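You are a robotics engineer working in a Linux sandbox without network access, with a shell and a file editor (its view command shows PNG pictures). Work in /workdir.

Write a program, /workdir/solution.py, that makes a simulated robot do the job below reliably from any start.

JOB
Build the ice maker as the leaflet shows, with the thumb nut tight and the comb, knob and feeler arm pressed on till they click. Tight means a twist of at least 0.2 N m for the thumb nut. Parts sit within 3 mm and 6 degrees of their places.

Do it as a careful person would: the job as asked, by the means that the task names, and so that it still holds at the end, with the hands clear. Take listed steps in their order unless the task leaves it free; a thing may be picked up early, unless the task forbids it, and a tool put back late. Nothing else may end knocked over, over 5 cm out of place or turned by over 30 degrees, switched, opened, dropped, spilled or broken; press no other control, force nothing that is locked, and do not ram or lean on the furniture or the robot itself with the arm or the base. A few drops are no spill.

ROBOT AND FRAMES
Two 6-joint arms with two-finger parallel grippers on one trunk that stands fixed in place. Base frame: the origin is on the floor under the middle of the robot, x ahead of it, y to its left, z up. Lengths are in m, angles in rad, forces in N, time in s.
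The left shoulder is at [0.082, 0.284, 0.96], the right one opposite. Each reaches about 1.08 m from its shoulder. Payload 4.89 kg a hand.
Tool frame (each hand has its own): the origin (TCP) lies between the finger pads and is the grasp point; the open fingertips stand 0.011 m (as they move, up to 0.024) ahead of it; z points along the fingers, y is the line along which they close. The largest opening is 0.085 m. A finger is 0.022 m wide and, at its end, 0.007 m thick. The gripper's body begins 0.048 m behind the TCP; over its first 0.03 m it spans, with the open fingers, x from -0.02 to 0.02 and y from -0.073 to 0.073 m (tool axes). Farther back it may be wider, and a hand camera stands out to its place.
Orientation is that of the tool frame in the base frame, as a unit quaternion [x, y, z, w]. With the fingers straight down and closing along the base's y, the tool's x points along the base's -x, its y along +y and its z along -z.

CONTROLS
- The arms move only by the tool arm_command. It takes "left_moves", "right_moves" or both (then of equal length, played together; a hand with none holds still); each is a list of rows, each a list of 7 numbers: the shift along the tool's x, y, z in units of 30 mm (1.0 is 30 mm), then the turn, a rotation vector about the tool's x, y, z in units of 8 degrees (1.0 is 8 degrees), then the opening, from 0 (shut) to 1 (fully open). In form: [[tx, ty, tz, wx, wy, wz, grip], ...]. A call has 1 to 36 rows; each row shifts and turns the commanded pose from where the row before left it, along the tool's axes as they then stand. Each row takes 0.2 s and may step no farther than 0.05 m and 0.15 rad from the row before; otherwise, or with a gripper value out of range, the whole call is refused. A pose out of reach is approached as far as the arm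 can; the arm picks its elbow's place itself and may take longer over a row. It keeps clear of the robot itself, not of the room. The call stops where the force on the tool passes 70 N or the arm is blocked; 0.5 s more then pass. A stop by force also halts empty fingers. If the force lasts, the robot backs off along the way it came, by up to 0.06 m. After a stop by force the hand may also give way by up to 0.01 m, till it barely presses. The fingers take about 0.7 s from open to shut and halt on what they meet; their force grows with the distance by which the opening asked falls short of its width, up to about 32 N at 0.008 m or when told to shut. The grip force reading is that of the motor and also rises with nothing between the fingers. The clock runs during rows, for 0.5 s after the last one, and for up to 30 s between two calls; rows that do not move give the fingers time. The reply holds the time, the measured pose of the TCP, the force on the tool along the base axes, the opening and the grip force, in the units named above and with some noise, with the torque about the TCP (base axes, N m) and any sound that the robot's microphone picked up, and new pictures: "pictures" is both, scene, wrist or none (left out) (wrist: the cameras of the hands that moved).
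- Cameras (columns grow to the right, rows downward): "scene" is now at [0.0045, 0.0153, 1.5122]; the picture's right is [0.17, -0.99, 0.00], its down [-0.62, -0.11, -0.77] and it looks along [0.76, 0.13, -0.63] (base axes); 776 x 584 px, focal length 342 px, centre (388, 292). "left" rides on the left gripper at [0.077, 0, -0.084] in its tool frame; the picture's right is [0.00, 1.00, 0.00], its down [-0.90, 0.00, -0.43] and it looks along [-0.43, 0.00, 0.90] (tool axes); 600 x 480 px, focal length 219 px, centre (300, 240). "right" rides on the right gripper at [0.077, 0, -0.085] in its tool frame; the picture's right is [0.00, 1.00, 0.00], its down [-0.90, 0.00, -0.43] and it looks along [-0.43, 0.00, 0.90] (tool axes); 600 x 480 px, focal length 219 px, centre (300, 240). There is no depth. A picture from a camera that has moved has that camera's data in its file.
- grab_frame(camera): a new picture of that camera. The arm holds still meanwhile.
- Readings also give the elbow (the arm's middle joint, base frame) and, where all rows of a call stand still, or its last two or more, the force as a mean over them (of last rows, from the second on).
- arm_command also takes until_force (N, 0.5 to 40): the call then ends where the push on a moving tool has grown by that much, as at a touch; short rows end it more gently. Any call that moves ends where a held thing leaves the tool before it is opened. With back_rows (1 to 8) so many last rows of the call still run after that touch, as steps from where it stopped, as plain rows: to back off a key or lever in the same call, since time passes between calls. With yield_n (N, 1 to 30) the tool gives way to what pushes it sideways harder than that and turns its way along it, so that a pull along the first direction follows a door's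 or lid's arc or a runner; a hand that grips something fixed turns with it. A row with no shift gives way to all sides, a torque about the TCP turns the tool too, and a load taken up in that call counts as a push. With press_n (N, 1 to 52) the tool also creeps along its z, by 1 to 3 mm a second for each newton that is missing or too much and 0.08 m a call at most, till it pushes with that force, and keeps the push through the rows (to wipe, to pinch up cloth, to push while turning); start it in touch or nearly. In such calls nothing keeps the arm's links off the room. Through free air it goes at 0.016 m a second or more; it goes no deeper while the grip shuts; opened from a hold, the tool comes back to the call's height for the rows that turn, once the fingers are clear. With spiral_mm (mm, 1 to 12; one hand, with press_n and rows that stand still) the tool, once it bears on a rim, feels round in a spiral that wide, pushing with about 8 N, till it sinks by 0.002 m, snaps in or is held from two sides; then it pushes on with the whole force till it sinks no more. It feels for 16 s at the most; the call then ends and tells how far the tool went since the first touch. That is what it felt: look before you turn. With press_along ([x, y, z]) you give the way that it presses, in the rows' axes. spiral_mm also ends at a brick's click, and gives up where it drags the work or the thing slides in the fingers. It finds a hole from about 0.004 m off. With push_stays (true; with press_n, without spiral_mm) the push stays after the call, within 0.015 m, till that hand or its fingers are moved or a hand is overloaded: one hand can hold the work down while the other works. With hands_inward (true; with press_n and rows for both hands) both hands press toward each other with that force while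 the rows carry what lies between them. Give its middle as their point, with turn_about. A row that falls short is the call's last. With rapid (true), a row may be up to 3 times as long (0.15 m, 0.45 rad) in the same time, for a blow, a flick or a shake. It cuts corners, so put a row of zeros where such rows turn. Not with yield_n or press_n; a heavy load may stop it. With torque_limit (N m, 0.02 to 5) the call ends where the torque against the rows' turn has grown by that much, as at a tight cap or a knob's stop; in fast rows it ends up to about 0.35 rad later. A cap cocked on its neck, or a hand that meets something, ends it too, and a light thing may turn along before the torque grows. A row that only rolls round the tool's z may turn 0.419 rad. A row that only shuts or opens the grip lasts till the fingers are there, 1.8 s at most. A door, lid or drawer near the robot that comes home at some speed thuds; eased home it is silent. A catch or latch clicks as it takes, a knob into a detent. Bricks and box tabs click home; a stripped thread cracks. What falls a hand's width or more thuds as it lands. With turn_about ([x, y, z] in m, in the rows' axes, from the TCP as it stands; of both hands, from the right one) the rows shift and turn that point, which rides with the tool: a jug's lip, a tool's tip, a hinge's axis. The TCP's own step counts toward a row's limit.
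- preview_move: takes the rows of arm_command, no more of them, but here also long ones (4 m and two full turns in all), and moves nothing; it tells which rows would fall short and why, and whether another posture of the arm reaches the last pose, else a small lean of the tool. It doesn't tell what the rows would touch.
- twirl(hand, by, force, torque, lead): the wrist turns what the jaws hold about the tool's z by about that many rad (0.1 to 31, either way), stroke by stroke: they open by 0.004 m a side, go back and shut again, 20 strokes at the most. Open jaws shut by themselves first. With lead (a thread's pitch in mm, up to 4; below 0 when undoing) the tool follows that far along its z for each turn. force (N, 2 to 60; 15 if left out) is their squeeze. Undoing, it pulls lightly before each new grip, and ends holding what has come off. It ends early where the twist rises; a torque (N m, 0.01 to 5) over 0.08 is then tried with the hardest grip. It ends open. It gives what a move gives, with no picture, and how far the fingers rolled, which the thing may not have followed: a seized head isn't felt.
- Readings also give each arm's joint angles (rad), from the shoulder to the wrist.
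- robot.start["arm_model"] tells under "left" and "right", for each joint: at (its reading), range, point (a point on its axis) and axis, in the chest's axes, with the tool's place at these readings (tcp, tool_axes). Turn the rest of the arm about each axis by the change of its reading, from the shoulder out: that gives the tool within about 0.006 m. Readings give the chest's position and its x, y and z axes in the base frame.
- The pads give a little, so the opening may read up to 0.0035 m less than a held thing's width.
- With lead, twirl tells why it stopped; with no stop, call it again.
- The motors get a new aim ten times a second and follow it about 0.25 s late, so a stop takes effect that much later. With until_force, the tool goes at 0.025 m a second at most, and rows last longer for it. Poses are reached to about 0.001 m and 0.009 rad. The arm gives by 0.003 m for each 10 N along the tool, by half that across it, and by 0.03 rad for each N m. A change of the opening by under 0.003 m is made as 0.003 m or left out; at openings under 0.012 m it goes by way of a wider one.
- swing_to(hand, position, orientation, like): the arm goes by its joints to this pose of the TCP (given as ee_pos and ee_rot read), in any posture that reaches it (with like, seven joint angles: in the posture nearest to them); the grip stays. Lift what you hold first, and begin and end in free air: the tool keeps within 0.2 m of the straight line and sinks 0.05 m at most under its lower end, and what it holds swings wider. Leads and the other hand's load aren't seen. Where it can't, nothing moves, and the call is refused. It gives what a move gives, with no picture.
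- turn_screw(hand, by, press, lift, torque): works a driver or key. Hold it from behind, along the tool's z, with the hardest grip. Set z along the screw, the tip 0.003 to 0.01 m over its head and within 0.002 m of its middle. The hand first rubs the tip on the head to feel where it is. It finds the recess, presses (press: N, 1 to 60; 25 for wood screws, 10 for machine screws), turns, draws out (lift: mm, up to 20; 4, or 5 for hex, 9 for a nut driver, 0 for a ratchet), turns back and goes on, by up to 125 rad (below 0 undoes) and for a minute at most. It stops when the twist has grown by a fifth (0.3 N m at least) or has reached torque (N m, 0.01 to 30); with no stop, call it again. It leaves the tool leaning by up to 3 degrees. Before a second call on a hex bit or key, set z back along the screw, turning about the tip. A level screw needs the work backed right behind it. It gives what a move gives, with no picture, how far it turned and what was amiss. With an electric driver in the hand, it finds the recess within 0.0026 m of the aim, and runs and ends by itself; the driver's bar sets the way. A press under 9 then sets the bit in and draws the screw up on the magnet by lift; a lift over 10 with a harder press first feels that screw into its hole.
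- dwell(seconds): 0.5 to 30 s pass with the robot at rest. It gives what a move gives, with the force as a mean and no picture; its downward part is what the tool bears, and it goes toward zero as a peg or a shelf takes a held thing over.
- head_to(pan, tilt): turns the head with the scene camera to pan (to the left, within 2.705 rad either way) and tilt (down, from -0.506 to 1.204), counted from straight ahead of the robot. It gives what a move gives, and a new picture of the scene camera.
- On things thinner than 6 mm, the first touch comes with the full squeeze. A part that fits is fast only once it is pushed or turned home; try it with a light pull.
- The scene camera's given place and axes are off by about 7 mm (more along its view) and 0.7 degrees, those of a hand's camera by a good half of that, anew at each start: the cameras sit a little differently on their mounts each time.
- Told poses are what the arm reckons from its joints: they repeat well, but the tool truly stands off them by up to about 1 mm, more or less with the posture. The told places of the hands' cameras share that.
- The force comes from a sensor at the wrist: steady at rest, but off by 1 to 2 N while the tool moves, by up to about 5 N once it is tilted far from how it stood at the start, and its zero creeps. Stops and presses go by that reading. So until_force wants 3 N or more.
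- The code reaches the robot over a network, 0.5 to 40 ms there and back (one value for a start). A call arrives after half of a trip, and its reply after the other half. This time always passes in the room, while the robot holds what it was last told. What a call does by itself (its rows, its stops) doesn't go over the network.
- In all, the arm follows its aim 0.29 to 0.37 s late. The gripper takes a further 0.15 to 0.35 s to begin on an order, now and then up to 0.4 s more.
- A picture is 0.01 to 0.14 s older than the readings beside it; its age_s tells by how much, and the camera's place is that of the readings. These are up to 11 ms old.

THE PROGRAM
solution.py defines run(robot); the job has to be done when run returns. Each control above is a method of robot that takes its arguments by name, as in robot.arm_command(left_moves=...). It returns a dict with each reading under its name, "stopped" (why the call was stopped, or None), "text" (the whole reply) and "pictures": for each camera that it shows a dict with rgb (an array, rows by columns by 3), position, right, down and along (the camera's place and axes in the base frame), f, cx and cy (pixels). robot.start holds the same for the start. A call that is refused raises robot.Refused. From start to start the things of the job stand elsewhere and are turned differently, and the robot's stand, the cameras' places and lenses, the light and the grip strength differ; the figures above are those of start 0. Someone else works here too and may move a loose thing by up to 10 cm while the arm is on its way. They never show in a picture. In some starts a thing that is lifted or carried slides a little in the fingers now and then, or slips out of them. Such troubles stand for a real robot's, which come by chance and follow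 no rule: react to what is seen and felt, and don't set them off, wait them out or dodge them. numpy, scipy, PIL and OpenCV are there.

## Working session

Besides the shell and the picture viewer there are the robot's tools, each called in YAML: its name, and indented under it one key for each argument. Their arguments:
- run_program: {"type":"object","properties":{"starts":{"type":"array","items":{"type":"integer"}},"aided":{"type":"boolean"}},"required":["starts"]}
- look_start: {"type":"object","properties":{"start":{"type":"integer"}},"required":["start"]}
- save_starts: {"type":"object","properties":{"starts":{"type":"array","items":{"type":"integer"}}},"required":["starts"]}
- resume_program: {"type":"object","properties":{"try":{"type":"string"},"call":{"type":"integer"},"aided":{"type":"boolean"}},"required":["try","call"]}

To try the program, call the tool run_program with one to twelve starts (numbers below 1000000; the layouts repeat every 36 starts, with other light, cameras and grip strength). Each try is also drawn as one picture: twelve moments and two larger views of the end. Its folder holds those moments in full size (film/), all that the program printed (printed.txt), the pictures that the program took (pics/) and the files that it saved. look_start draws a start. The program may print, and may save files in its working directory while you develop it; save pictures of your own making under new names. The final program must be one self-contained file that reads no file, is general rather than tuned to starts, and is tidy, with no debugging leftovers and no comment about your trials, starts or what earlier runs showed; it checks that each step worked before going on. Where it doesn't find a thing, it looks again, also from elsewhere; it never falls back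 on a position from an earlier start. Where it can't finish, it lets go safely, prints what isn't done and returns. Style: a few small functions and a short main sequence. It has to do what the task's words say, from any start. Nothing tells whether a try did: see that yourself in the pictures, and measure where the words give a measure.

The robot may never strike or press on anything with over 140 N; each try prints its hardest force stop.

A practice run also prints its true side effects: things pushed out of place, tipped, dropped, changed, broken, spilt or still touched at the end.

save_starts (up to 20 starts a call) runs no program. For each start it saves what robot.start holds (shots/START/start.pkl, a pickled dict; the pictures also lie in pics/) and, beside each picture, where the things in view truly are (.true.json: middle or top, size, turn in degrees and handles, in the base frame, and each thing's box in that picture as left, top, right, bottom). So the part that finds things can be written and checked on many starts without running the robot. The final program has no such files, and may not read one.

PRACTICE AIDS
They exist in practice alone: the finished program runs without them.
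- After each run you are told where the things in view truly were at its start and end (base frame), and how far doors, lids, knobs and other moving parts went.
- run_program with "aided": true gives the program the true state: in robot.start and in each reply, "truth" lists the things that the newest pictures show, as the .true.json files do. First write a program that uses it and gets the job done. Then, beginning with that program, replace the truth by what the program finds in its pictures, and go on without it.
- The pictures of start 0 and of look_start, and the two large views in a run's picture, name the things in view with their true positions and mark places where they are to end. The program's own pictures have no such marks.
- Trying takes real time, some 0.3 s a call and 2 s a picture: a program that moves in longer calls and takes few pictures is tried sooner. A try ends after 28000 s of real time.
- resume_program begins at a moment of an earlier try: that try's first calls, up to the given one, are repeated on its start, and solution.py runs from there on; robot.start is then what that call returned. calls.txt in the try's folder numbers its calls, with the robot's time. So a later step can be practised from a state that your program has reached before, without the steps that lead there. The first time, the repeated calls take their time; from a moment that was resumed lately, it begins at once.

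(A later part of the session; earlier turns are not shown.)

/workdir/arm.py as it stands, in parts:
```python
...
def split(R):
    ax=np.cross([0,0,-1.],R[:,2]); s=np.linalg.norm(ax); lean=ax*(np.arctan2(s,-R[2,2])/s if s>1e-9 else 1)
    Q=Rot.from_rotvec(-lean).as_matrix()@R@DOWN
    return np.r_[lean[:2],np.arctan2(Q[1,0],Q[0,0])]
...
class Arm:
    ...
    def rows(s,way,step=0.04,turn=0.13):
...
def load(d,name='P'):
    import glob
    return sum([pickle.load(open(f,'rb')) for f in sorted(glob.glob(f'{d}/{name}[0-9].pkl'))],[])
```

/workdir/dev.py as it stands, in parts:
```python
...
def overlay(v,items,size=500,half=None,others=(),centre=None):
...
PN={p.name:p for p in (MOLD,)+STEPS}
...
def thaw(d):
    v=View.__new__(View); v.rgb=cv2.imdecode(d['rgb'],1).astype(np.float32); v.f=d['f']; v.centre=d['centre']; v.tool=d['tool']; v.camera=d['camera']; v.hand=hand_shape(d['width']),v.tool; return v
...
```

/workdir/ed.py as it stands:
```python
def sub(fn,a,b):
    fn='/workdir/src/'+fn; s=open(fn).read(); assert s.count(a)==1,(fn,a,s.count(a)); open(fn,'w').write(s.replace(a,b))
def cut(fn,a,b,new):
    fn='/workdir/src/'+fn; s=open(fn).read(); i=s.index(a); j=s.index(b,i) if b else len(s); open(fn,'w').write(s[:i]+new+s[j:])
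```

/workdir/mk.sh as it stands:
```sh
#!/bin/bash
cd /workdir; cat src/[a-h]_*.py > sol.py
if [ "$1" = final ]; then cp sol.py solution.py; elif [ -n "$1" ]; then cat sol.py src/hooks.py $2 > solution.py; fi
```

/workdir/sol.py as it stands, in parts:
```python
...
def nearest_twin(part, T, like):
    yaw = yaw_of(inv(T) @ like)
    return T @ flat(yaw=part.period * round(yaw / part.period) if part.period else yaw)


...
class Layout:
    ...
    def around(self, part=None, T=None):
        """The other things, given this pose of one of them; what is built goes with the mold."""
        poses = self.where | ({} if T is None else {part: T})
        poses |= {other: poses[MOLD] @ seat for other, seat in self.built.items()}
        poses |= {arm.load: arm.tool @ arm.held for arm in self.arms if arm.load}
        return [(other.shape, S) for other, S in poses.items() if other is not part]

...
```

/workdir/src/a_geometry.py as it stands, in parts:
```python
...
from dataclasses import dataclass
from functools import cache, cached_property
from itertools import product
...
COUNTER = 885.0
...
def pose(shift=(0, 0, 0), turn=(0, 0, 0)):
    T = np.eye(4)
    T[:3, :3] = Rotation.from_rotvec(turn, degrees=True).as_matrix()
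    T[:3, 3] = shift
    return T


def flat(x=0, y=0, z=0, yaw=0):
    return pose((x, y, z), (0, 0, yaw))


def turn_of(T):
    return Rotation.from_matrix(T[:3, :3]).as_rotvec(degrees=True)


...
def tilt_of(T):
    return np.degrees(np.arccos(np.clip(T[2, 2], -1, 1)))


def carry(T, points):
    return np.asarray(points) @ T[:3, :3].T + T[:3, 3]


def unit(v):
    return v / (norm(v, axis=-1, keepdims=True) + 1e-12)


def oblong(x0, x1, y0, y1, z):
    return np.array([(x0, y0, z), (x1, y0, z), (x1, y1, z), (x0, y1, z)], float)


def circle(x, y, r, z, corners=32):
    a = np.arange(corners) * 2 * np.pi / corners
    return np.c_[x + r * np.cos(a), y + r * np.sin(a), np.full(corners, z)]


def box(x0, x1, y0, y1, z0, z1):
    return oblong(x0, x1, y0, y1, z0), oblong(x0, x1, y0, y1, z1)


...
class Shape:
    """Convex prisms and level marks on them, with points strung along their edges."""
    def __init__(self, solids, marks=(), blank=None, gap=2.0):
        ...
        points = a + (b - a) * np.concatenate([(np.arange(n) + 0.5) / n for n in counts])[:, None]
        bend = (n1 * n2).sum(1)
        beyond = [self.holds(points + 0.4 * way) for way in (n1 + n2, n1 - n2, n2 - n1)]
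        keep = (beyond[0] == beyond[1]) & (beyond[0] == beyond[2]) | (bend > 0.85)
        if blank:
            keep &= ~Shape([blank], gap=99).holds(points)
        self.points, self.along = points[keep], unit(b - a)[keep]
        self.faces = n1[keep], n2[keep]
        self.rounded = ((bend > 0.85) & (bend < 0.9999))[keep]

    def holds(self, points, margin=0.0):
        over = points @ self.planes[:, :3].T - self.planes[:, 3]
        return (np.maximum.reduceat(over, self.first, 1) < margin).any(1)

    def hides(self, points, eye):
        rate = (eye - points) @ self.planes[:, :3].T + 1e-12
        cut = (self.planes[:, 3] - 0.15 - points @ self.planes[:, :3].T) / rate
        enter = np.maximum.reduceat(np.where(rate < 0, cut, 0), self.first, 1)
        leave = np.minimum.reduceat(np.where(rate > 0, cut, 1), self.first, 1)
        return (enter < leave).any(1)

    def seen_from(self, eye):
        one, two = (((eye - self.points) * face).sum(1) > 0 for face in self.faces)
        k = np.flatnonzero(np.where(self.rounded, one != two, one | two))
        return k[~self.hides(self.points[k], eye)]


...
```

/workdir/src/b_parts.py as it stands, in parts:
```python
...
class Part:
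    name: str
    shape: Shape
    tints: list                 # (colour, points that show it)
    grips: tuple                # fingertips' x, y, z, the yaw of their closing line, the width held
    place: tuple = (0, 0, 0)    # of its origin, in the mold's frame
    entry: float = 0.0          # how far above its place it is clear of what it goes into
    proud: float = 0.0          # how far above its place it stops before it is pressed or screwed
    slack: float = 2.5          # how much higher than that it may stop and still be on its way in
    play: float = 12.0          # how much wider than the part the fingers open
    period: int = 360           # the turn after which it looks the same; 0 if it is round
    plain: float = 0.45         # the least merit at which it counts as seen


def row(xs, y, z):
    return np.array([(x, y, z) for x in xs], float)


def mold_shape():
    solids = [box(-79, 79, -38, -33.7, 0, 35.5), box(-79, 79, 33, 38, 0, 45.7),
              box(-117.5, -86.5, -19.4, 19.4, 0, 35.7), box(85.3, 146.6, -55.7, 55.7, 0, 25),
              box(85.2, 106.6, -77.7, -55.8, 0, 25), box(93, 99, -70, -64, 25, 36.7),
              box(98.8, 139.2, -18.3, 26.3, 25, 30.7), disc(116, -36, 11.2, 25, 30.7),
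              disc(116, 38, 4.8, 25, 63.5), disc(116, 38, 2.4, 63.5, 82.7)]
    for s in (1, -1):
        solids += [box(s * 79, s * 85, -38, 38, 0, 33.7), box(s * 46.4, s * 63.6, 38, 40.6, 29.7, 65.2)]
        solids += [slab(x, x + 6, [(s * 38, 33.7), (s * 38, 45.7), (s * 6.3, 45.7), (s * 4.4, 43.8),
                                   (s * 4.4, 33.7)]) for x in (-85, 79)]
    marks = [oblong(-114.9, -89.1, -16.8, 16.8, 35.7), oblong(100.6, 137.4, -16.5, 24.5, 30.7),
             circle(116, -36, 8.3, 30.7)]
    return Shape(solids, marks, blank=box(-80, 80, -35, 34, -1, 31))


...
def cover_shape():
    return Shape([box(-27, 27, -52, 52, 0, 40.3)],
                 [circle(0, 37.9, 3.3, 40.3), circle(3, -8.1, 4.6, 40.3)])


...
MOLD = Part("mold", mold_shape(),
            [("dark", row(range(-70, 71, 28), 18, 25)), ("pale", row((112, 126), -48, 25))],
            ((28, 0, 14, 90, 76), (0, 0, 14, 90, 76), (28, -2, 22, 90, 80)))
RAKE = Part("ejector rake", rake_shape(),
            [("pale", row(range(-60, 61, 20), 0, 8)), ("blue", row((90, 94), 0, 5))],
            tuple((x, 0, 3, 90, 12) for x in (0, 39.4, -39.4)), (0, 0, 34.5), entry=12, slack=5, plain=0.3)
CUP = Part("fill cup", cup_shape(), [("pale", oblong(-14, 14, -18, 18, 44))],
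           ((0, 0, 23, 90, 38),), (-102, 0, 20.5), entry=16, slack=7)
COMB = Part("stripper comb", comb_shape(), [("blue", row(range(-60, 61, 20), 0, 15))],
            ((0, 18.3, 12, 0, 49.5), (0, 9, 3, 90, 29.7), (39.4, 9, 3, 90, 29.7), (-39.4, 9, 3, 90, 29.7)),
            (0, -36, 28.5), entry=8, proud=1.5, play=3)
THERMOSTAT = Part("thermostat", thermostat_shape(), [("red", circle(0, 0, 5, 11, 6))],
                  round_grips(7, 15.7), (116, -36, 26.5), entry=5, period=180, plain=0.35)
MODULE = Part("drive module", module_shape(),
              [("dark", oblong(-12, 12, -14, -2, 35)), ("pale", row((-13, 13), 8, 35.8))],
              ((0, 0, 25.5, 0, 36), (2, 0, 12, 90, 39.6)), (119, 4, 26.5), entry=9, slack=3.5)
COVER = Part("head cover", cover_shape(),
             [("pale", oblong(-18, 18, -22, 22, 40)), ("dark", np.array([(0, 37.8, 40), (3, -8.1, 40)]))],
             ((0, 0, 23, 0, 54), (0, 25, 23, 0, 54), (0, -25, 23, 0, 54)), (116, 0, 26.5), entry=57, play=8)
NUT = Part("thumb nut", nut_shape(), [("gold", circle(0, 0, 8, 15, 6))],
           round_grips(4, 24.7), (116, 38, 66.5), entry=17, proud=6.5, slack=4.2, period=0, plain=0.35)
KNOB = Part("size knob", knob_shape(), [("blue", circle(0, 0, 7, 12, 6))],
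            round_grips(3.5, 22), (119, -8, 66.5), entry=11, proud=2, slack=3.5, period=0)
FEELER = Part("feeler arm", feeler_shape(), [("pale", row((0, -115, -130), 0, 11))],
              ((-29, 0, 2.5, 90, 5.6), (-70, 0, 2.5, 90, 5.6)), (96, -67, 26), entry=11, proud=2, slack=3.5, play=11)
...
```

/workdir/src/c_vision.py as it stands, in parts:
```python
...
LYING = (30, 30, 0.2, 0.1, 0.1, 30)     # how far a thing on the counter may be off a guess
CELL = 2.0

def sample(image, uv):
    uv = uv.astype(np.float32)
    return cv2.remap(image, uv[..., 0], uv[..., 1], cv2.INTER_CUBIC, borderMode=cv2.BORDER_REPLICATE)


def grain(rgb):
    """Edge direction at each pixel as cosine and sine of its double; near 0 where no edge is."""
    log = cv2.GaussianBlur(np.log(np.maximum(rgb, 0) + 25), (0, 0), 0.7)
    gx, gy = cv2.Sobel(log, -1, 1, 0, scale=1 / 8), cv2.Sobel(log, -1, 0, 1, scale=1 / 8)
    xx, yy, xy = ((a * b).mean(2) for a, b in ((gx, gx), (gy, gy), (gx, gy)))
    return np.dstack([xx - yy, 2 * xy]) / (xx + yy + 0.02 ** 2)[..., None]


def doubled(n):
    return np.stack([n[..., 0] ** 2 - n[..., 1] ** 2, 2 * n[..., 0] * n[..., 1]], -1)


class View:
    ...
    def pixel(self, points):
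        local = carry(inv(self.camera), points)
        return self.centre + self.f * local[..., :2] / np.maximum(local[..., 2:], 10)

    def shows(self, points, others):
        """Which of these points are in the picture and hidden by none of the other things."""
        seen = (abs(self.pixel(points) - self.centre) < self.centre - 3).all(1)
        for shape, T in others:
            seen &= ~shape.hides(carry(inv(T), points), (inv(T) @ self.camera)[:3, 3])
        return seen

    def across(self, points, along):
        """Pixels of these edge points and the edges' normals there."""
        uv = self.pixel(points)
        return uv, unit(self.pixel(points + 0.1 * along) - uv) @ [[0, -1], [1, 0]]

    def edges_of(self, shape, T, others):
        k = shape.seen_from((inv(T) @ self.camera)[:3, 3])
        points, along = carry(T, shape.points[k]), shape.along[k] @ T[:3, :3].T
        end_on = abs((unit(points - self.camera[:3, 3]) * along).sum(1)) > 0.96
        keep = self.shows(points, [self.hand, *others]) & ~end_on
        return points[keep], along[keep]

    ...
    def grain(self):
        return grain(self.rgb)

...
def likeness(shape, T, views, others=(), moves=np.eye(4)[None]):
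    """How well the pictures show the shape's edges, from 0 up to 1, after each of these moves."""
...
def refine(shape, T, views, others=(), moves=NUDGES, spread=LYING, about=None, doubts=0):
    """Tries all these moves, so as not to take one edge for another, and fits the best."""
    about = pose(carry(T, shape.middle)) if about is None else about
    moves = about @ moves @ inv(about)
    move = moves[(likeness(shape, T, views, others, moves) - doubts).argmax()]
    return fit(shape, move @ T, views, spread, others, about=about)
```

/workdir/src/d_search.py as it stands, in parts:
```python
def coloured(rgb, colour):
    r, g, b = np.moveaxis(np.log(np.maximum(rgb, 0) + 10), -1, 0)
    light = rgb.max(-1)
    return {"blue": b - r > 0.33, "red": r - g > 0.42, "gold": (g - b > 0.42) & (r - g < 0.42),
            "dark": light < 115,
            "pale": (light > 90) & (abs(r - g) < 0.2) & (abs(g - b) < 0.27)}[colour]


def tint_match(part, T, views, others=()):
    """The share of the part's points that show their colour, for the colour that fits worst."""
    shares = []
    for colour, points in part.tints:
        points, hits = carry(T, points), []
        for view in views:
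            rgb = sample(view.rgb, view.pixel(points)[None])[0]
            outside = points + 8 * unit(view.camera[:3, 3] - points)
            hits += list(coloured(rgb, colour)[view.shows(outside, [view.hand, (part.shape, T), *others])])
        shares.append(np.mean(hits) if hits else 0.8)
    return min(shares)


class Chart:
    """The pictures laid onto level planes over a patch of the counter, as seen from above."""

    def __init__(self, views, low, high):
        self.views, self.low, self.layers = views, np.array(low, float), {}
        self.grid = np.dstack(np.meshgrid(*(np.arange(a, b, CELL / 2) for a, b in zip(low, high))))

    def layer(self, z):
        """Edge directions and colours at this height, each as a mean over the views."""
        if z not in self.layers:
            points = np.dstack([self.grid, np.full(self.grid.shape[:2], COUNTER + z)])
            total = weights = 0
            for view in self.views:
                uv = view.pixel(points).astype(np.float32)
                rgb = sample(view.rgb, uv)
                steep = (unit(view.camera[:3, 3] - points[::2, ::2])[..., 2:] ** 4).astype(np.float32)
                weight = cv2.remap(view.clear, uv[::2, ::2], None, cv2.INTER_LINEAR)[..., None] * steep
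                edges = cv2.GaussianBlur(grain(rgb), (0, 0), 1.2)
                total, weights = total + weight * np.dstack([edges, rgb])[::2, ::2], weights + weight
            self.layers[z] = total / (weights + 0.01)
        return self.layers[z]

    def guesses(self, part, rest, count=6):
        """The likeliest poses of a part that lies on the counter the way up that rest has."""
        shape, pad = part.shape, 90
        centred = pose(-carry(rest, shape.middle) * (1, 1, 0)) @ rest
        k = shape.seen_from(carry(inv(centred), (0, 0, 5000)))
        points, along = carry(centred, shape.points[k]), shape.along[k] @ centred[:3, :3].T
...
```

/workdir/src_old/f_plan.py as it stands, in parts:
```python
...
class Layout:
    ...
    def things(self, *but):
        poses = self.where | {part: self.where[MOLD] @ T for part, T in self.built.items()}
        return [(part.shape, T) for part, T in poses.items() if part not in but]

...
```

View /workdir/v/a.png

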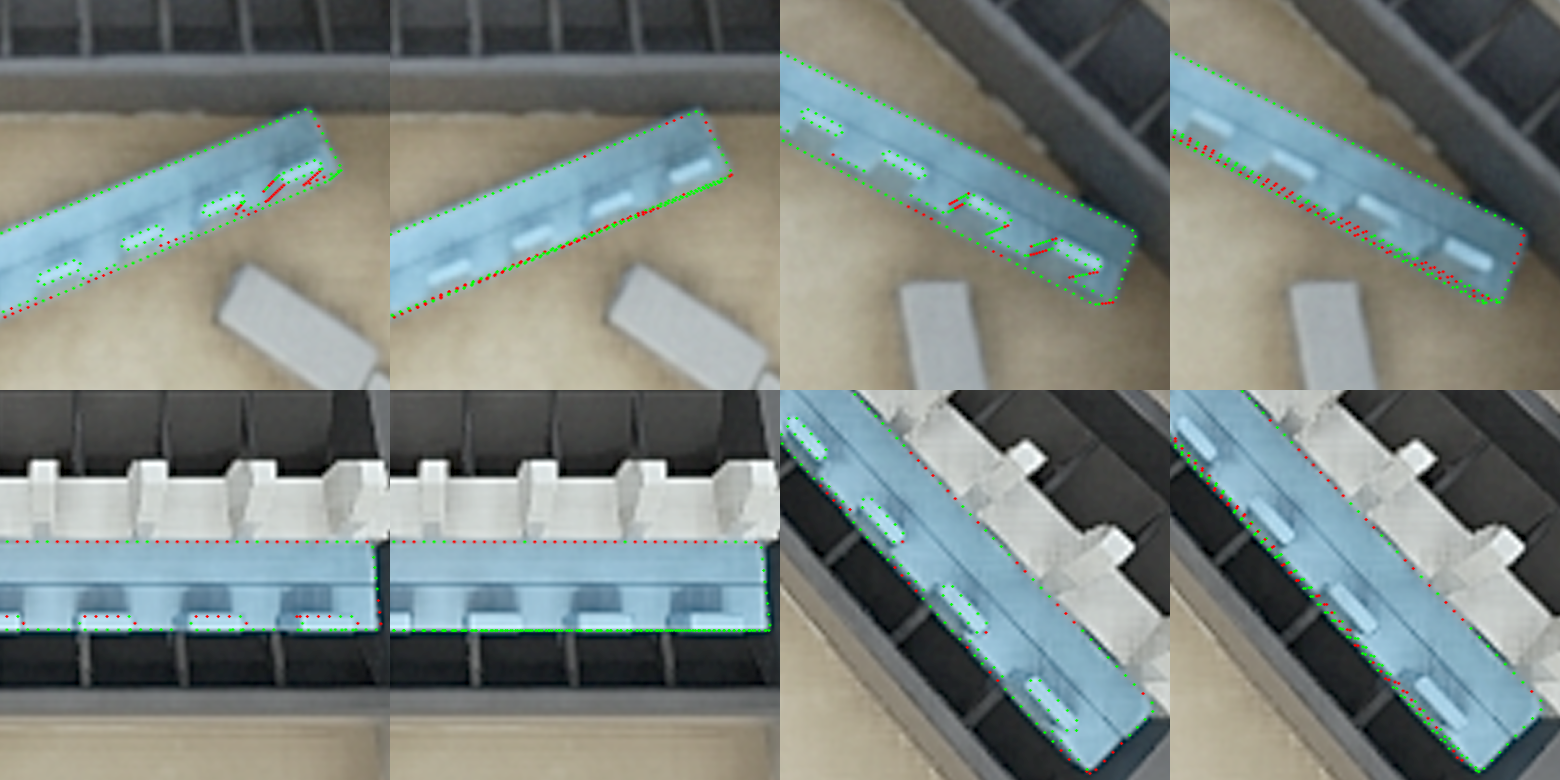

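```bash
cd /workdir; cat > e.py <<'E'
from ed import *
sub('a_geometry.py','from functools import cache, cached_property','from functools import cache, cached_property, lru_cache')
sub('a_geometry.py','''        self.rounded = (''','''        self.inner = self.points - 1.2 * (n1 + n2)[keep]
        self.rounded = (''')
sub('b_parts.py','# (colour, points that show it)','# (colour, points that show it); no points stands for all over')
sub('b_parts.py','''[("pale", row(range(-60, 61, 20), 0, 8)), ("blue"''','''[("pale", None), ("blue"''')
sub('b_parts.py','''[("pale", oblong(-14, 14, -18, 18, 44))]''','''[("pale", None)]''')
sub('b_parts.py','''[("blue", row(range(-60, 61, 20), 0, 15))]''','''[("blue", None)]''')
sub('b_parts.py','''[("red", circle(0, 0, 5, 11, 6))]''','''[("red", circle(0, 0, 5, 9, 6))]''')
sub('b_parts.py','''[("dark", oblong(-12, 12, -14, -2, 35)), ("pale"''','''[("dark", None), ("pale"''')
sub('b_parts.py','''[("pale", oblong(-18, 18, -22, 22, 40)), ("dark"''','''[("pale", None), ("dark"''')
sub('b_parts.py','''[("gold", circle(0, 0, 8, 15, 6))]''','''[("gold", None)]''')
sub('b_parts.py','''[("blue", circle(0, 0, 7, 12, 6))]''','''[("blue", None)]''')
sub('b_parts.py','''[("pale", row((0, -115, -130), 0, 11))]''','''[("pale", None)]''')
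sub('b_parts.py','''counts as seen

''','''counts as seen

    def tints_seen_from(self, eye):
        for colour, points in self.tints:
            points = self.shape.inner if points is None else points
            yield colour, points[~self.shape.hides(points + 8 * unit(eye - points), eye)]

''')
cut('d_search.py','def tint_match',None,'''def tint_match(part, T, views, others=()):
    """How well the part shows its colours, from 0 up to 1, for the colour that fits worst."""
    hits = {colour: [] for colour, _ in part.tints}
    for view in views:
        for colour, points in part.tints_seen_from((inv(T) @ view.camera)[:3, 3]):
            points = carry(T, points)
            points = points[view.shows(points + 8 * unit(view.camera[:3, 3] - points), [view.hand, *others])]
            if len(points):
                hits[colour] += list(coloured(sample(view.rgb, view.pixel(points)[None])[0], colour))
    return min(min(1, 1.3 * np.mean(hit)) if hit else 0.8 for hit in hits.values())


def some(items, count):
    return items[np.random.default_rng(0).permutation(len(items))[:count]]


class Chart:
    """The pictures laid onto level planes over a patch of the counter, as seen from above."""

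    def __init__(self, views, low, high, things=()):
        self.views, self.low, self.things = views, np.array(low, float), things
        self.grid = np.dstack(np.meshgrid(*(np.arange(a, b, CELL / 2) for a, b in zip(low, high))))
        self.layer, self.votes = cache(self.layer), lru_cache(4e7 // self.grid[..., 0].size)(self.votes)

    def plane(self, z):
        return np.dstack([self.grid, np.full(self.grid.shape[:2], COUNTER + z)])

    def layer(self, z):
        """Edge directions and colours at this height, each as a mean over the views."""
        points, total, weights = self.plane(z), 0, 0
        for view in self.views:
            uv = view.pixel(points).astype(np.float32)
            rgb = sample(view.rgb, uv)
            steep = (unit(view.camera[:3, 3] - points[::2, ::2])[..., 2:] ** 4).astype(np.float32)
            weight = cv2.remap(view.clear, uv[::2, ::2], None, cv2.INTER_LINEAR)[..., None] * steep
            edges = cv2.GaussianBlur(grain(rgb), (0, 0), 1.2)
            total, weights = total + weight * np.dstack([edges, rgb])[::2, ::2], weights + weight
        return total / (weights + 0.01)

    def votes(self, z, what):
        """How far the cells at this height are free, or show this colour or this edge direction."""
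        layer = self.layer(z)
        if what == "free":
            votes = ~occupied(self.plane(z)[::2, ::2].reshape(-1, 3), self.things).reshape(layer.shape[:2])
        elif isinstance(what, str):
            votes = coloured(layer[..., 2:], what)
        else:
            votes = layer[..., :2] @ (-np.cos(what), -np.sin(what))
        return np.pad(votes.astype(np.float32), PAD)

    def tally(self, points, whats, level):
        """For each cell, the mean vote for these points if they stood there."""
        total = np.zeros(self.grid[::2, ::2].shape[:2], np.float32)
        for (j, i, k), what in zip(np.round(points / (CELL, CELL, 4)).astype(int).tolist(), whats):
            total += self.votes(4 * k + level, what)[PAD + i:, PAD + j:][:len(total), :total.shape[1]]
        return total / len(points)

    def guesses(self, part, rest, levels):
        """Scores and poses of the part, the way up that rest has, at these heights over the counter."""
        shape, eye = part.shape, carry(inv(rest), (0, 0, 5000))
        k = shape.seen_from(eye)
        k = some(k[(abs(shape.along[k] @ rest[2, :3]) < 0.6) & (carry(rest, shape.points[k])[:, 2] > 3)], 70)
        spots = [(what, some(p, 8)) for what, p in (*part.tints_seen_from(eye), ("free", shape.inner)) if len(p)]
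        step = min(15, 190 / norm(carry(rest, shape.corners)[:, :2], axis=1).max())
        for yaw, level in product(np.arange(0, 1 + (part.period if tilt_of(rest) < 1 else 360), step), levels):
            S = flat(yaw=yaw) @ rest
            angles = np.round(np.arctan2(*doubled(shape.along[k] @ S[:2, :3].T).T[::-1]) * 2) / 2
            score = self.tally(carry(S, shape.points[k]), angles.tolist(), level)
            score += 0.4 * np.min([self.tally(carry(S, p), [what] * 8, level) for what, p in spots], 0)
            for _ in range(3):
                i, j = np.unravel_index(score.argmax(), score.shape)
                yield score[i, j], flat(*self.low + CELL * np.array((j, i)), COUNTER + level) @ S
                score[max(0, i - 6):i + 7, max(0, j - 6):j + 7] = -1


def occupied(points, things):
    inside = np.zeros(len(points), bool)
    for shape, T in things:
        inside |= shape.holds(carry(inv(T), points))
    return inside


def resting(part, R):
    """The part turned by R, with its middle over the origin and its lowest corner at height 0."""
    R = pose(turn=turn_of(R))
    return pose((*-carry(R, part.shape.middle)[:2], -carry(R, part.shape.corners)[:, 2].min())) @ R


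def tumbles(part):
    """Ways up in which a fallen part may lie."""
    for tilt in np.arange(0, 181, 22.5):
        count = max(1, 4 * round(4 * np.sin(np.radians(tilt))))
        for side in np.arange(0, max(1, part.period), 360 / count):
            rest = resting(part, pose(turn=(tilt, 0, 0)) @ flat(yaw=side))
            if carry(rest, part.shape.middle)[2] < 42:
                yield rest


def gap_between(part, T1, T2):
    """How far the part's corners move, at most, from one pose to the other."""
    corners = part.shape.corners if part.period == 360 else np.array([(0, 0, 0), (0, 0, 15)])
    return norm(carry(T1, corners) - carry(T2, corners), axis=1).max()


def nearest_views(views, T, count=3):
    good = [v for v in views if v.shows(T[None, :3, 3], [v.hand])[0]]
    return sorted(good, key=lambda v: norm(v.camera[:3, 3] - T[:3, 3]))[:count]


def merit_of(part, T, views, others=()):
    return likeness(part.shape, T, views, others) * (0.2 + 0.8 * tint_match(part, T, views, others))


def evidence_for(part, T, views, others):
    """Grows with the length of the pictures' edges that the part accounts for at this pose."""
    total = 0
    for view in views:
        uv, n = view.across(*view.edges_of(part.shape, T, others))
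        if len(uv):
            _, cell, crowd = np.unique(np.round(uv / 2) @ (1, 1000), return_inverse=True, return_counts=True)
            total += (((sample(view.grain, uv[None])[0] * doubled(n)).sum(1) - 0.25) / crowd[cell]).sum()
    return total * tint_match(part, T, views, others)


def possible(part, T, others):
    inner = carry(T, part.shape.inner)
    return inner[:, 2].min() > COUNTER - 5 and (part is MOLD or occupied(inner, others).mean() < 0.2)


def detect(part, chart, around, fallen=False):
    """The part's likeliest pose, or None; around(part, T) gives the other things."""
    rests, levels, count = (tumbles(part), range(0, 73, 8), 50) if fallen else ([resting(part, np.eye(4))], [0], 8)
    guesses = [guess for rest in rests for guess in chart.guesses(part, rest, levels)]
    tried, found = [], [(0, None)]
    for _, T in sorted(guesses, key=lambda guess: -guess[0])[:3000]:
        if len(tried) < count and all(gap_between(part, T, other) > 12 for other in tried):
            views, others = nearest_views(chart.views, T @ pose(part.shape.middle)), around(part, T)
            if views and possible(part, T, others):
                tried.append(T)
                T = polish(part.shape, T, views, others, LOOSE if fallen else LYING)
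                if possible(part, T, others) and merit_of(part, T, views, others) > part.plain:
                    found.append((evidence_for(part, T, views, others), T))
    return max(found, key=lambda finding: finding[0])[1]
''')
sub('c_vision.py','CELL = 2.0','LOOSE = (10, 10, 10, 15, 15, 15)        # the same for one that has fallen\nCELL, PAD = 2.0, 90')
open('src/c_vision.py','a').write('''

@cache
def jolts(shape, spread, size):
    """Random moves in the ways that spread leaves free; each shifts the corners by about size."""
    levers = [norm(np.delete(shape.corners - shape.middle, i, 1), axis=1).max() for i in range(3)]
    scale = size * np.r_[1, 1, 1, np.degrees(1) / levers] * (np.array(spread) > 1)
    steps = np.vstack([np.zeros(6), np.random.default_rng(size).normal(size=(300, 6))]) * scale
    return np.array([pose(step[:3], step[3:]) for step in steps])


def polish(shape, T, views, others, spread):
    for size in (4, 2, 1):
        T = refine(shape, T, views, others, jolts(shape, spread, size), spread, T @ pose(shape.middle))
    return T
''')
E
python e.py; sed -i 's/lru_cache(4e7 \/\/ /lru_cache(10 ** 8 \/\/ /' src/d_search.py; ./mk.sh; cat > h7.py <<'E'
from dev import *
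import sys
D=pickle.load(open('data/drops.pkl','rb')); TR=pickle.load(open('data/droptruth.pkl','rb'))
for i in map(int,sys.argv[1:]):
    d=D[i]; part=PN[d['part']]; V=[thaw(v) for v in d['views']]; others=[(PN[k].shape,T) for k,T in d['others']]; c=np.array(d['truth']['centre'])*1e3
    t0=time.time(); T=detect(part,Chart(V,c[:2]-120,c[:2]+120,others),lambda *a:others,True)
    if T is None: print(i,part.name,'NONE','ref merit %.2f'%merit_of(part,TR[i],V,others),possible(part,TR[i],others),flush=True); continue
    m=part.shape.middle; e=norm(carry(T,m)-carry(TR[i],m)),norm(turn_of(inv(nearest_twin(part,T,TR[i]))@TR[i]))
    print(i,part.name.split()[-1],'%.0fs'%(time.time()-t0),'ok ' if e[0]<4 and e[1]<15 else 'BAD','%.1f %.0f'%e,'merit %.2f/%.2f ev %.0f/%.0f'%(merit_of(part,T,V,others),merit_of(part,TR[i],V,others),evidence_for(part,T,V,others),evidence_for(part,TR[i],V,others)),flush=True)
E
export OMP_NUM_THREADS=1 OPENBLAS_NUM_THREADS=1
(timeout 570 python h7.py 1 2 3 8 10 13 14 18 20 23 26 28 4 6 7 > h1a.txt 2>&1 &  timeout 570 python h7.py 30 31 35 36 38 39 40 41 42 43 32 9 12 16 22 > h1b.txt 2>&1; wait); cat h1a.txt h1b.txt
```

```text
1 fill cup NONE ref merit 0.80 True
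2 comb 63s ok  0.0 0 merit 0.84/0.84 ev 866/858
3 thermostat 15s BAD 12.6 85 merit 0.61/0.52 ev 58/49
8 arm 61s ok  0.0 0 merit 0.74/0.74 ev 407/407
10 comb 63s ok  0.9 7 merit 0.69/0.70 ev 334/455
13 comb 63s BAD 18.0 180 merit 0.91/0.77 ev 404/448
14 thermostat 14s BAD 1.1 84 merit 0.57/0.65 ev 77/99
18 knob 7s ok  0.9 1 merit 0.83/0.83 ev 78/76
20 rake 79s ok  1.6 1 merit 0.82/0.82 ev 842/837
23 thermostat 14s BAD 5.1 76 merit 0.50/0.65 ev 64/99
26 nut 9s ok  0.8 3 merit 0.83/0.84 ev 98/98
30 cup 53s ok  0.0 0 merit 0.71/0.71 ev 321/321
31 comb 59s ok  0.0 0 merit 0.85/0.85 ev 535/534
35 nut 9s ok  0.7 1 merit 0.83/0.84 ev 104/104
36 knob 7s ok  0.4 0 merit 0.84/0.85 ev 83/83
38 rake 78s ok  0.0 0 merit 0.81/0.81 ev 878/878
39 fill cup NONE ref merit 0.72 True
40 comb 63s ok  0.0 0 merit 0.73/0.73 ev 510/511
41 thermostat 14s BAD 1.1 89 merit 0.56/0.64 ev 52/66
42 drive module NONE ref merit 0.08 True
43 cover 37s BAD 3.8 180 merit 0.75/0.74 ev 335/322
```

```bash
cd /workdir; cat > h8.py <<'E'
from dev import *
import sys
D=pickle.load(open('data/drops.pkl','rb')); TR=pickle.load(open('data/droptruth.pkl','rb')); rows=[]
for i in map(int,sys.argv[1:]):
    d=D[i]; part=PN[d['part']]; V=[thaw(v) for v in d['views']]; others=[(PN[k].shape,T) for k,T in d['others']]; c=np.array(d['truth']['centre'])*1e3
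    ch=Chart(V,c[:2]-120,c[:2]+120,others); G=sorted([g for r in tumbles(part) for g in ch.guesses(part,r,range(0,73,8))],key=lambda g:-g[0]); m=part.shape.middle
    near=[(k,round(float(s),2),round(gap_between(part,nearest_twin(part,T,TR[i]),TR[i]))) for k,(s,T) in enumerate(G) if norm(carry(T,m)-carry(TR[i],m))<8 and norm(turn_of(inv(nearest_twin(part,T,TR[i]))@TR[i]))<25][:3]
    keep=[]
    for s,T in G[:3000]:
        if all(gap_between(part,T,U)>12 for _,U in keep) and possible(part,T,others): keep.append((s,T))
        if len(keep)==50: break
    print(i,near,'kept',len(keep),[round(float(s),2) for s,_ in keep[::8]])
    rows.append(np.hstack([overlay(V[0],[(part.shape,T)],size=220,others=others,half=50) for _,T in keep[::7][:7]]))
cv2.imwrite('v/a.png',np.vstack(rows))
E
python h8.py 1 39 14 41
```

```text
1 [(254, 0.86, 13), (467, 0.84, 14), (1452, 0.81, 16)] kept 50 [0.98, 0.93, 0.91, 0.9, 0.89, 0.89, 0.89]
39 [(3698, 0.76, 3), (15604, 0.69, 6), (24306, 0.66, 17)] kept 50 [0.92, 0.88, 0.86, 0.86, 0.85, 0.85, 0.84]
14 [(125, 0.89, 7), (135, 0.88, 2), (148, 0.88, 3)] kept 41 [0.96, 0.81, 0.75, 0.71, 0.68, 0.65]
41 [(415, 0.8, 6), (686, 0.75, 7), (781, 0.74, 2)] kept 45 [0.96, 0.85, 0.77, 0.71, 0.68, 0.64]Traceback (most recent call last):
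  File "/workdir/h8.py", line 14, in <module>
    cv2.imwrite('v/a.png',np.vstack(rows))
                          ~~~~~~~~~^^^^^^
    return _nx.concatenate(arrs, 0, dtype=dtype, casting=casting)
           ~~~~~~~~~~~~~~~^^^^^^^^^^^^^^^^^^^^^^^^^^^^^^^^^^^^^^^
ValueError: all the input array dimensions except for the concatenation axis must match exactly, but along dimension 1, the array at index 0 has size 1540 and the array at index 2 has size 1320
```

View /workdir/v/a.png

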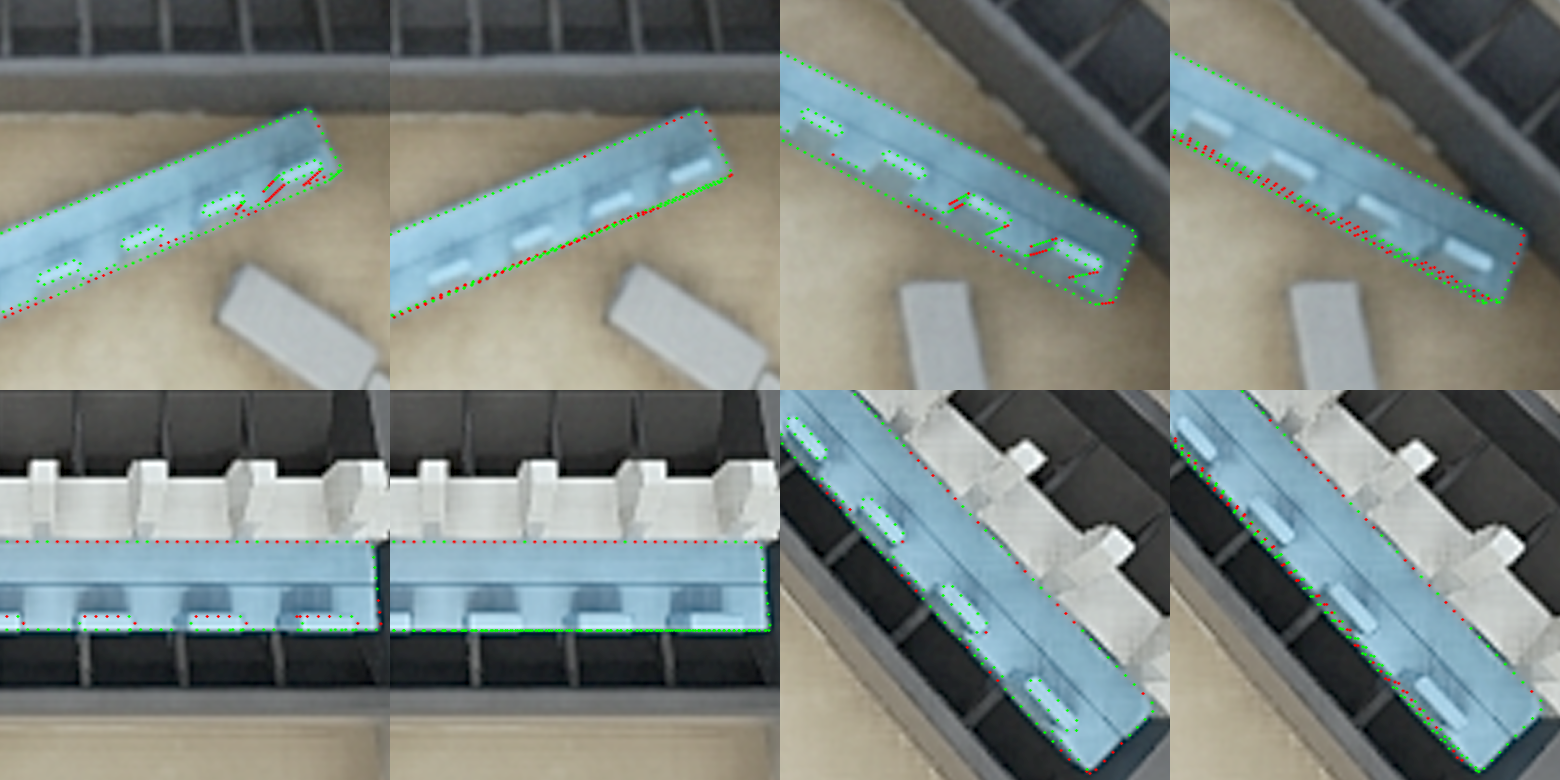

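```bash
cd /workdir; cat > e.py <<'E'
from ed import *
cut('d_search.py','def possible',None,'''def possible(part, T, others):
    """Whether the part would lie on something at this pose, and within nothing."""
    inner = carry(T, part.shape.inner)
    low = inner[:, 2].min() - COUNTER
    return part is MOLD or (low > -5 and (low < 8 or occupied(inner - (0, 0, 9), others).any())
                            and occupied(inner, others).mean() < 0.2)


def alike(part, T1, T2):
    return gap_between(part, T1, T2) < 12 and T1[:3, 2] @ T2[:3, 2] > 0.85


def detect(part, chart, around, fallen=False):
    """The part's likeliest pose, or None; around(part, T) gives the other things."""
    rests, levels, count = (tumbles(part), range(0, 73, 8), 120) if fallen else ([resting(part, np.eye(4))], [0], 10)
    guesses = [guess for rest in rests for guess in chart.guesses(part, rest, levels)]
    tried, found = [], [(0, None)]
    for _, T in sorted(guesses, key=lambda guess: -guess[0])[:20000]:
        others = around(part, T)
        if len(tried) < count and possible(part, T, others) and not any(alike(part, T, S) for S in tried):
            tried.append(T)
            views = nearest_views(chart.views, T @ pose(part.shape.middle))
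            T = polish(part.shape, T, views, others, LOOSE if fallen else LYING)
            if possible(part, T, others) and merit_of(part, T, views, others) > part.plain:
                found.append((evidence_for(part, T, views, others), T))
    return max(found, key=lambda finding: finding[0])[1]
''')
sub('b_parts.py','''box(-79, 79, 33, 38, 0, 45.7),
''','''box(-79, 79, 33, 38, 0, 45.7), box(-78, 78, -33, 32, 0, 10),
''')
E
python e.py; ./mk.sh; export OMP_NUM_THREADS=1 OPENBLAS_NUM_THREADS=1
(timeout 570 python h7.py 1 3 13 14 23 28 4 6 7 > h1a.txt 2>&1 &  timeout 570 python h7.py 39 41 42 32 9 12 16 > h1b.txt 2>&1; wait); cat h1a.txt h1b.txt
```

```text
1 cup 68s ok  0.0 0 merit 0.80/0.80 ev 388/388
3 thermostat 44s BAD 7.4 90 merit 0.64/0.52 ev 57/49
13 comb 86s BAD 18.0 180 merit 0.90/0.77 ev 404/448
14 thermostat 42s ok  0.1 1 merit 0.65/0.65 ev 97/99
23 thermostat 41s BAD 2.0 33 merit 0.56/0.65 ev 55/99
28 arm 74s ok  0.1 0 merit 0.74/0.74 ev 418/421
4 drive module NONE ref merit 0.66 True
6 nut 17s ok  0.4 1 merit 0.88/0.88 ev 130/126
7 knob 15s ok  3.2 6 merit 0.89/0.86 ev 100/99
39 fill cup NONE ref merit 0.72 True
41 thermostat 38s ok  0.7 14 merit 0.62/0.64 ev 63/66
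42 drive module NONE ref merit 0.08 True
32 thermostat 40s ok  0.5 3 merit 0.64/0.59 ev 79/76
9 rake 108s ok  0.1 0 merit 0.63/0.63 ev 518/525
12 cup 72s ok  0.1 0 merit 0.88/0.88 ev 373/371
16 cover 52s BAD 1.0 177 merit 0.77/0.17 ev 284/0
```

```bash
cd /workdir; cat > e.py <<'E'
from ed import *
cut('d_search.py','    def guesses','def occupied','''    def guesses(self, part, rest, level):
        """Scores and poses of the part, the way up that rest has, at this height over the counter."""
        shape, eye = part.shape, carry(inv(rest), (0, 0, 5000))
        k = shape.seen_from(eye)
        k = some(k[(abs(shape.along[k] @ rest[2, :3]) < 0.6) & (carry(rest, shape.points[k])[:, 2] > 3)], 70)
        spots = [(what, some(p, 8)) for what, p in (*part.tints_seen_from(eye), ("free", shape.inner)) if len(p)]
        step = min(15, 190 / norm(carry(rest, shape.corners)[:, :2], axis=1).max())
        for yaw in np.arange(0, 1 + (part.period if tilt_of(rest) < 1 else 360), step):
            S = flat(z=level, yaw=yaw) @ rest
            angles = np.round(np.arctan2(*doubled(shape.along[k] @ S[:2, :3].T).T[::-1]) * 2) / 2
            score = self.tally(carry(S, shape.points[k]), angles.tolist())
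            score += 0.4 * np.min([self.tally(carry(S, p), [what] * len(p)) for what, p in spots], 0)
            for _ in range(3):
                i, j = np.unravel_index(score.argmax(), score.shape)
                yield score[i, j], flat(*self.low + CELL * np.array((j, i)), COUNTER) @ S
                score[max(0, i - 6):i + 7, max(0, j - 6):j + 7] = -1


''')
sub('d_search.py','def tally(self, points, whats, level)','def tally(self, points, whats)')
sub('d_search.py','4 * k + level','4 * k')
cut('d_search.py','def detect',None,'''def shortlist(part, chart, around, rests, level, count):
    """The best guesses that are possible and differ from each other."""
    poses, guesses = [], [guess for rest in rests for guess in chart.guesses(part, rest, level)]
    for _, T in sorted(guesses, key=lambda guess: -guess[0]):
        if possible(part, T, around(part, T)) and not any(alike(part, T, other) for other in poses):
            poses.append(T)
        if len(poses) == count:
            break
    return poses


def detect(part, chart, around, fallen=False):
    """The part's likeliest pose, or None; around(part, T) gives the other things."""
    guesses, found = shortlist(part, chart, around, [resting(part, np.eye(4))], 0, 10), [(0, None)]
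    for level in range(0, 73, 8) if fallen else ():
        guesses += shortlist(part, chart, around, tumbles(part), level, 15 if level else 40)
    for T in guesses:
        views, others = nearest_views(chart.views, T @ pose(part.shape.middle)), around(part, T)
        T = polish(part.shape, T, views, others, LOOSE if fallen else LYING)
        if possible(part, T, others) and merit_of(part, T, views, others) > part.plain:
            found.append((evidence_for(part, T, views, others), T))
    return max(found, key=lambda finding: finding[0])[1]
''')
sub('b_parts.py','row((-13, 13), 8, 35.8)','row((-8, 8), 7, 35.8)')
E
python e.py; ./mk.sh; export OMP_NUM_THREADS=1 OPENBLAS_NUM_THREADS=1
(timeout 570 python h7.py 1 3 13 23 4 10 > h1a.txt 2>&1 &  timeout 570 python h7.py 39 41 42 43 14 32 > h1b.txt 2>&1; wait); cat h1a.txt h1b.txt
```

```text
1 cup 74s ok  0.0 0 merit 0.80/0.80 ev 388/388
3 thermostat 51s BAD 7.4 90 merit 0.64/0.52 ev 57/49
13 comb 123s BAD 18.0 180 merit 0.91/0.77 ev 404/448
23 thermostat 56s BAD 1.8 33 merit 0.55/0.65 ev 57/99
4 module 81s BAD 60.6 118 merit 0.46/0.66 ev 106/209
10 comb 124s ok  0.7 5 merit 0.52/0.70 ev 340/455
39 fill cup NONE ref merit 0.72 True
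41 thermostat 48s ok  0.7 14 merit 0.62/0.64 ev 63/66
42 drive module NONE ref merit 0.34 True
43 cover 99s BAD 3.8 180 merit 0.76/0.74 ev 336/322
14 thermostat 46s ok  0.1 1 merit 0.65/0.65 ev 97/99
32 thermostat 48s ok  0.5 3 merit 0.64/0.59 ev 79/76
```

```bash
cd /workdir; cat > h8.py <<'E'
from dev import *
import sys
D=pickle.load(open('data/drops.pkl','rb')); TR=pickle.load(open('data/droptruth.pkl','rb')); rows=[]
for i in map(int,sys.argv[1:]):
    d=D[i]; part=PN[d['part']]; V=[thaw(v) for v in d['views']]; others=[(PN[k].shape,T) for k,T in d['others']]; c=np.array(d['truth']['centre'])*1e3
    ch=Chart(V,c[:2]-120,c[:2]+120,others); keep=shortlist(part,ch,lambda *a:others,tumbles(part),0,40)
    print([(carry(T,part.shape.middle)-c).round().tolist() for T in keep[::4]])
    ims=[overlay(V[0],[(part.shape,T)],size=260,others=others,half=50) for T in keep[::10][:4]]
    for z in (12,36):
        L=ch.layer(z); ims.append(cv2.resize(np.clip(np.dstack([128+127*L[...,0],128+127*L[...,1],norm(L[...,:2],axis=2)*255]),0,255).astype(np.uint8).transpose(1,0,2)[::-1,::-1],(260,260)))
    rows.append(np.hstack(ims))
cv2.imwrite('v/a.png',np.vstack(rows))
E
python h8.py 39 42
```

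```text
[[-54.0, -48.0, 13.0], [-56.0, -42.0, 10.0], [-56.0, -50.0, 13.0], [70.0, -50.0, 8.0], [80.0, 36.0, 10.0], [-68.0, -38.0, 5.0], [-54.0, -62.0, 13.0], [34.0, -70.0, 8.0], [16.0, 56.0, 8.0], [-58.0, -62.0, 11.0]]
[[-62.0, -2.0, 11.0], [68.0, -8.0, -5.0], [-72.0, 0.0, 6.0], [-60.0, 0.0, 6.0], [-88.0, 4.0, 8.0], [68.0, 14.0, -5.0], [4.0, -6.0, 4.0], [-64.0, 8.0, 6.0], [62.0, -18.0, 3.0], [-64.0, -0.0, 1.0]]
```

View /workdir/v/a.png

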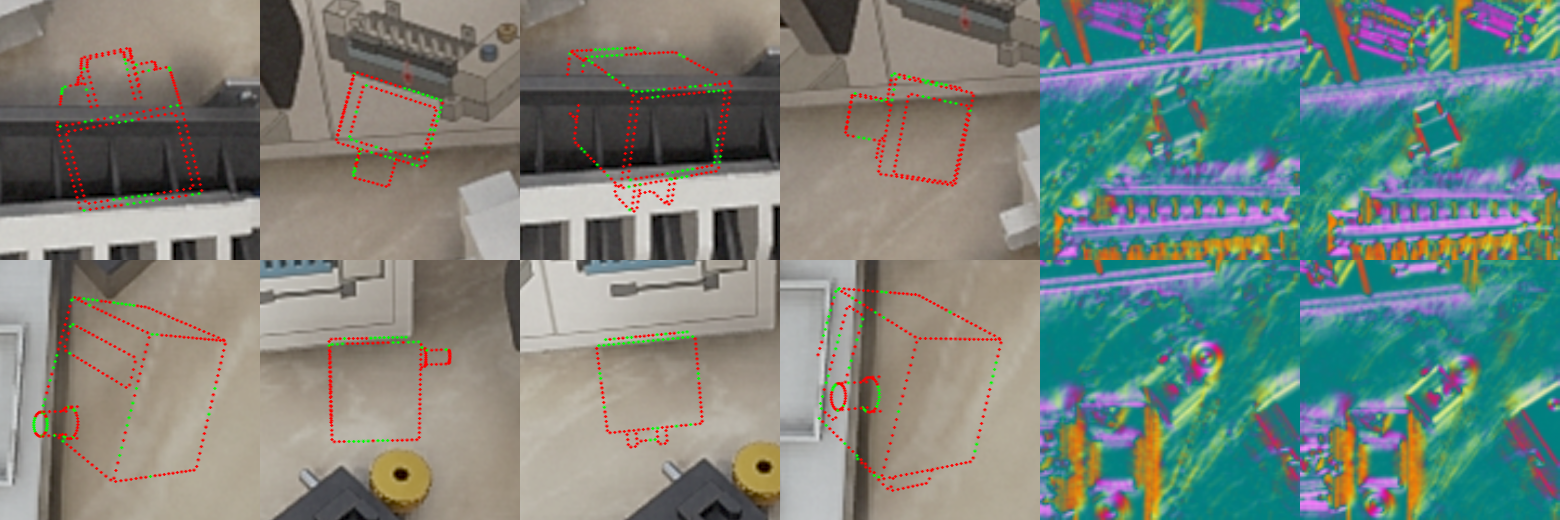

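```bash
cd /workdir; cat > e.py <<'E'
from ed import *
sub('d_search.py','''            edges = cv2.GaussianBlur(grain(rgb), (0, 0), 1.2)
''','''            edges = grain(rgb)
            edges = cv2.GaussianBlur(edges, (0, 0), 1.2) - cv2.blur(edges, (15, 15))
''')
sub('d_search.py','0.4 * np.min(','0.25 * np.min(')
sub('b_parts.py','''    return Shape([box(-27, 27, -52, 52, 0, 40.3)],
''','''    walls = [wall for s in (1, -1) for wall in (box(s * 25, s * 27, -52, 52, 0, 38.3),
                                                box(-25, 25, s * 50, s * 52, 0, 38.3))]
    return Shape([box(-27, 27, -52, 52, 38.3, 40.3), *walls],
''')
E
python e.py; ./mk.sh; export OMP_NUM_THREADS=1 OPENBLAS_NUM_THREADS=1
(timeout 570 python h7.py 1 3 13 23 4 > h1a.txt 2>&1 &  timeout 570 python h7.py 39 41 42 43 10 14 > h1b.txt 2>&1; wait); cat h1a.txt h1b.txt
```

```text
1 cup 89s ok  0.0 0 merit 0.80/0.80 ev 389/388
3 thermostat 47s BAD 7.1 90 merit 0.64/0.52 ev 58/49
13 comb 104s BAD 18.0 180 merit 0.90/0.77 ev 405/448
23 thermostat 46s BAD 2.2 84 merit 0.50/0.65 ev 67/99
4 module 102s ok  0.1 0 merit 0.66/0.66 ev 209/209
39 cup 78s ok  0.1 0 merit 0.72/0.72 ev 283/283
41 thermostat 41s BAD 0.7 90 merit 0.57/0.64 ev 54/66
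42 drive module NONE ref merit 0.34 True
43 cover 97s ok  0.1 0 merit 0.87/0.87 ev 653/653
10 comb 94s ok  0.0 0 merit 0.70/0.70 ev 455/455
14 thermostat 44s BAD 1.1 84 merit 0.57/0.65 ev 77/99
```

```bash
cd /workdir; cat > e.py <<'E'
from ed import *
cut('d_search.py','        k = some(k[(abs','        spots =','''        k = k[(abs(shape.along[k] @ rest[2, :3]) < 0.6) & (carry(rest, shape.points[k])[:, 2] > 3)]
        k = k[np.unique(np.round(carry(rest, shape.points[k])[:, :2] / 1.3), axis=0, return_index=True)[1]]
        weight, k = np.sqrt(len(k)), some(k, 70)
''')
cut('d_search.py','            score = self.tally(','            for _ in range(3)','''            score = weight * self.tally(carry(S, shape.points[k]), angles.tolist())
            score *= 0.5 + np.min([self.tally(carry(S, p), [what] * len(p)) for what, p in spots], 0)
''')
E
python e.py; ./mk.sh; export OMP_NUM_THREADS=1 OPENBLAS_NUM_THREADS=1
(timeout 570 python h7.py 1 3 13 23 4 32 > h1a.txt 2>&1 &  timeout 570 python h7.py 39 41 42 43 10 14 > h1b.txt 2>&1; wait); cat h1a.txt h1b.txt
```

```text
1 cup 104s ok  0.0 0 merit 0.80/0.80 ev 388/388
3 thermostat 47s BAD 6.9 90 merit 0.64/0.52 ev 56/49
13 comb 103s BAD 18.0 180 merit 0.91/0.77 ev 404/448
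23 thermostat 47s ok  0.6 2 merit 0.63/0.65 ev 97/99
4 module 108s ok  0.3 1 merit 0.66/0.66 ev 212/209
32 thermostat 55s ok  0.8 5 merit 0.57/0.59 ev 74/76
39 cup 77s ok  0.1 0 merit 0.72/0.72 ev 283/283
41 thermostat 41s ok  0.2 0 merit 0.63/0.64 ev 65/66
42 drive module NONE ref merit 0.34 True
43 cover 104s ok  0.1 0 merit 0.87/0.87 ev 653/653
10 comb 110s ok  0.0 0 merit 0.70/0.70 ev 455/455
14 thermostat 49s ok  0.4 3 merit 0.67/0.65 ev 102/99
```

```bash
cd /workdir; cat > h8.py <<'E'
from dev import *
D=pickle.load(open('data/drops.pkl','rb')); i=42
d=D[i]; part=PN[d['part']]; V=[thaw(v) for v in d['views']]; others=[(PN[k].shape,T) for k,T in d['others']]; c=np.array(d['truth']['centre'])*1e3; print(d['truth'])
C=[]
for yaw in range(0,360,15):
    T=flat(*c[:2],COUNTER,yaw)@resting(part,pose(turn=(0,90,0))); T=polish(part.shape,T,V,others,LOOSE); C.append((evidence_for(part,T,V,others),float(likeness(part.shape,T,V,others)),tint_match(part,T,V,others),T))
C.sort(key=lambda c:-c[1]); print([np.round(c[:3],2) for c in C[:4]]); T=C[0][3]; print(tilt_of(T),carry(T,part.shape.middle)-c,possible(part,T,others))
cv2.imwrite('v/a.png',np.hstack([overlay(v,[(part.shape,T)],size=400,others=others) for v in V]))
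TR=pickle.load(open('data/droptruth.pkl','rb')); TR[42]=T; pickle.dump(TR,open('data/droptruth.pkl','wb'))
E
python h8.py
```

```text
{'name': 'drive module', 'centre': [0.878, -0.109, 0.907], 'size': [0.045, 0.04, 0.051], 'yaw': 129.0, 'tilt': 90, 'foot_top_z': [0.885, 0.93]}
[array([195.49,   0.68,   0.8 ]), array([195.48,   0.68,   0.8 ]), array([195.47,   0.68,   0.8 ]), array([195.57,   0.68,   0.8 ])]
88.93245116243283 [ 0.47 -0.75 -0.12] True
```

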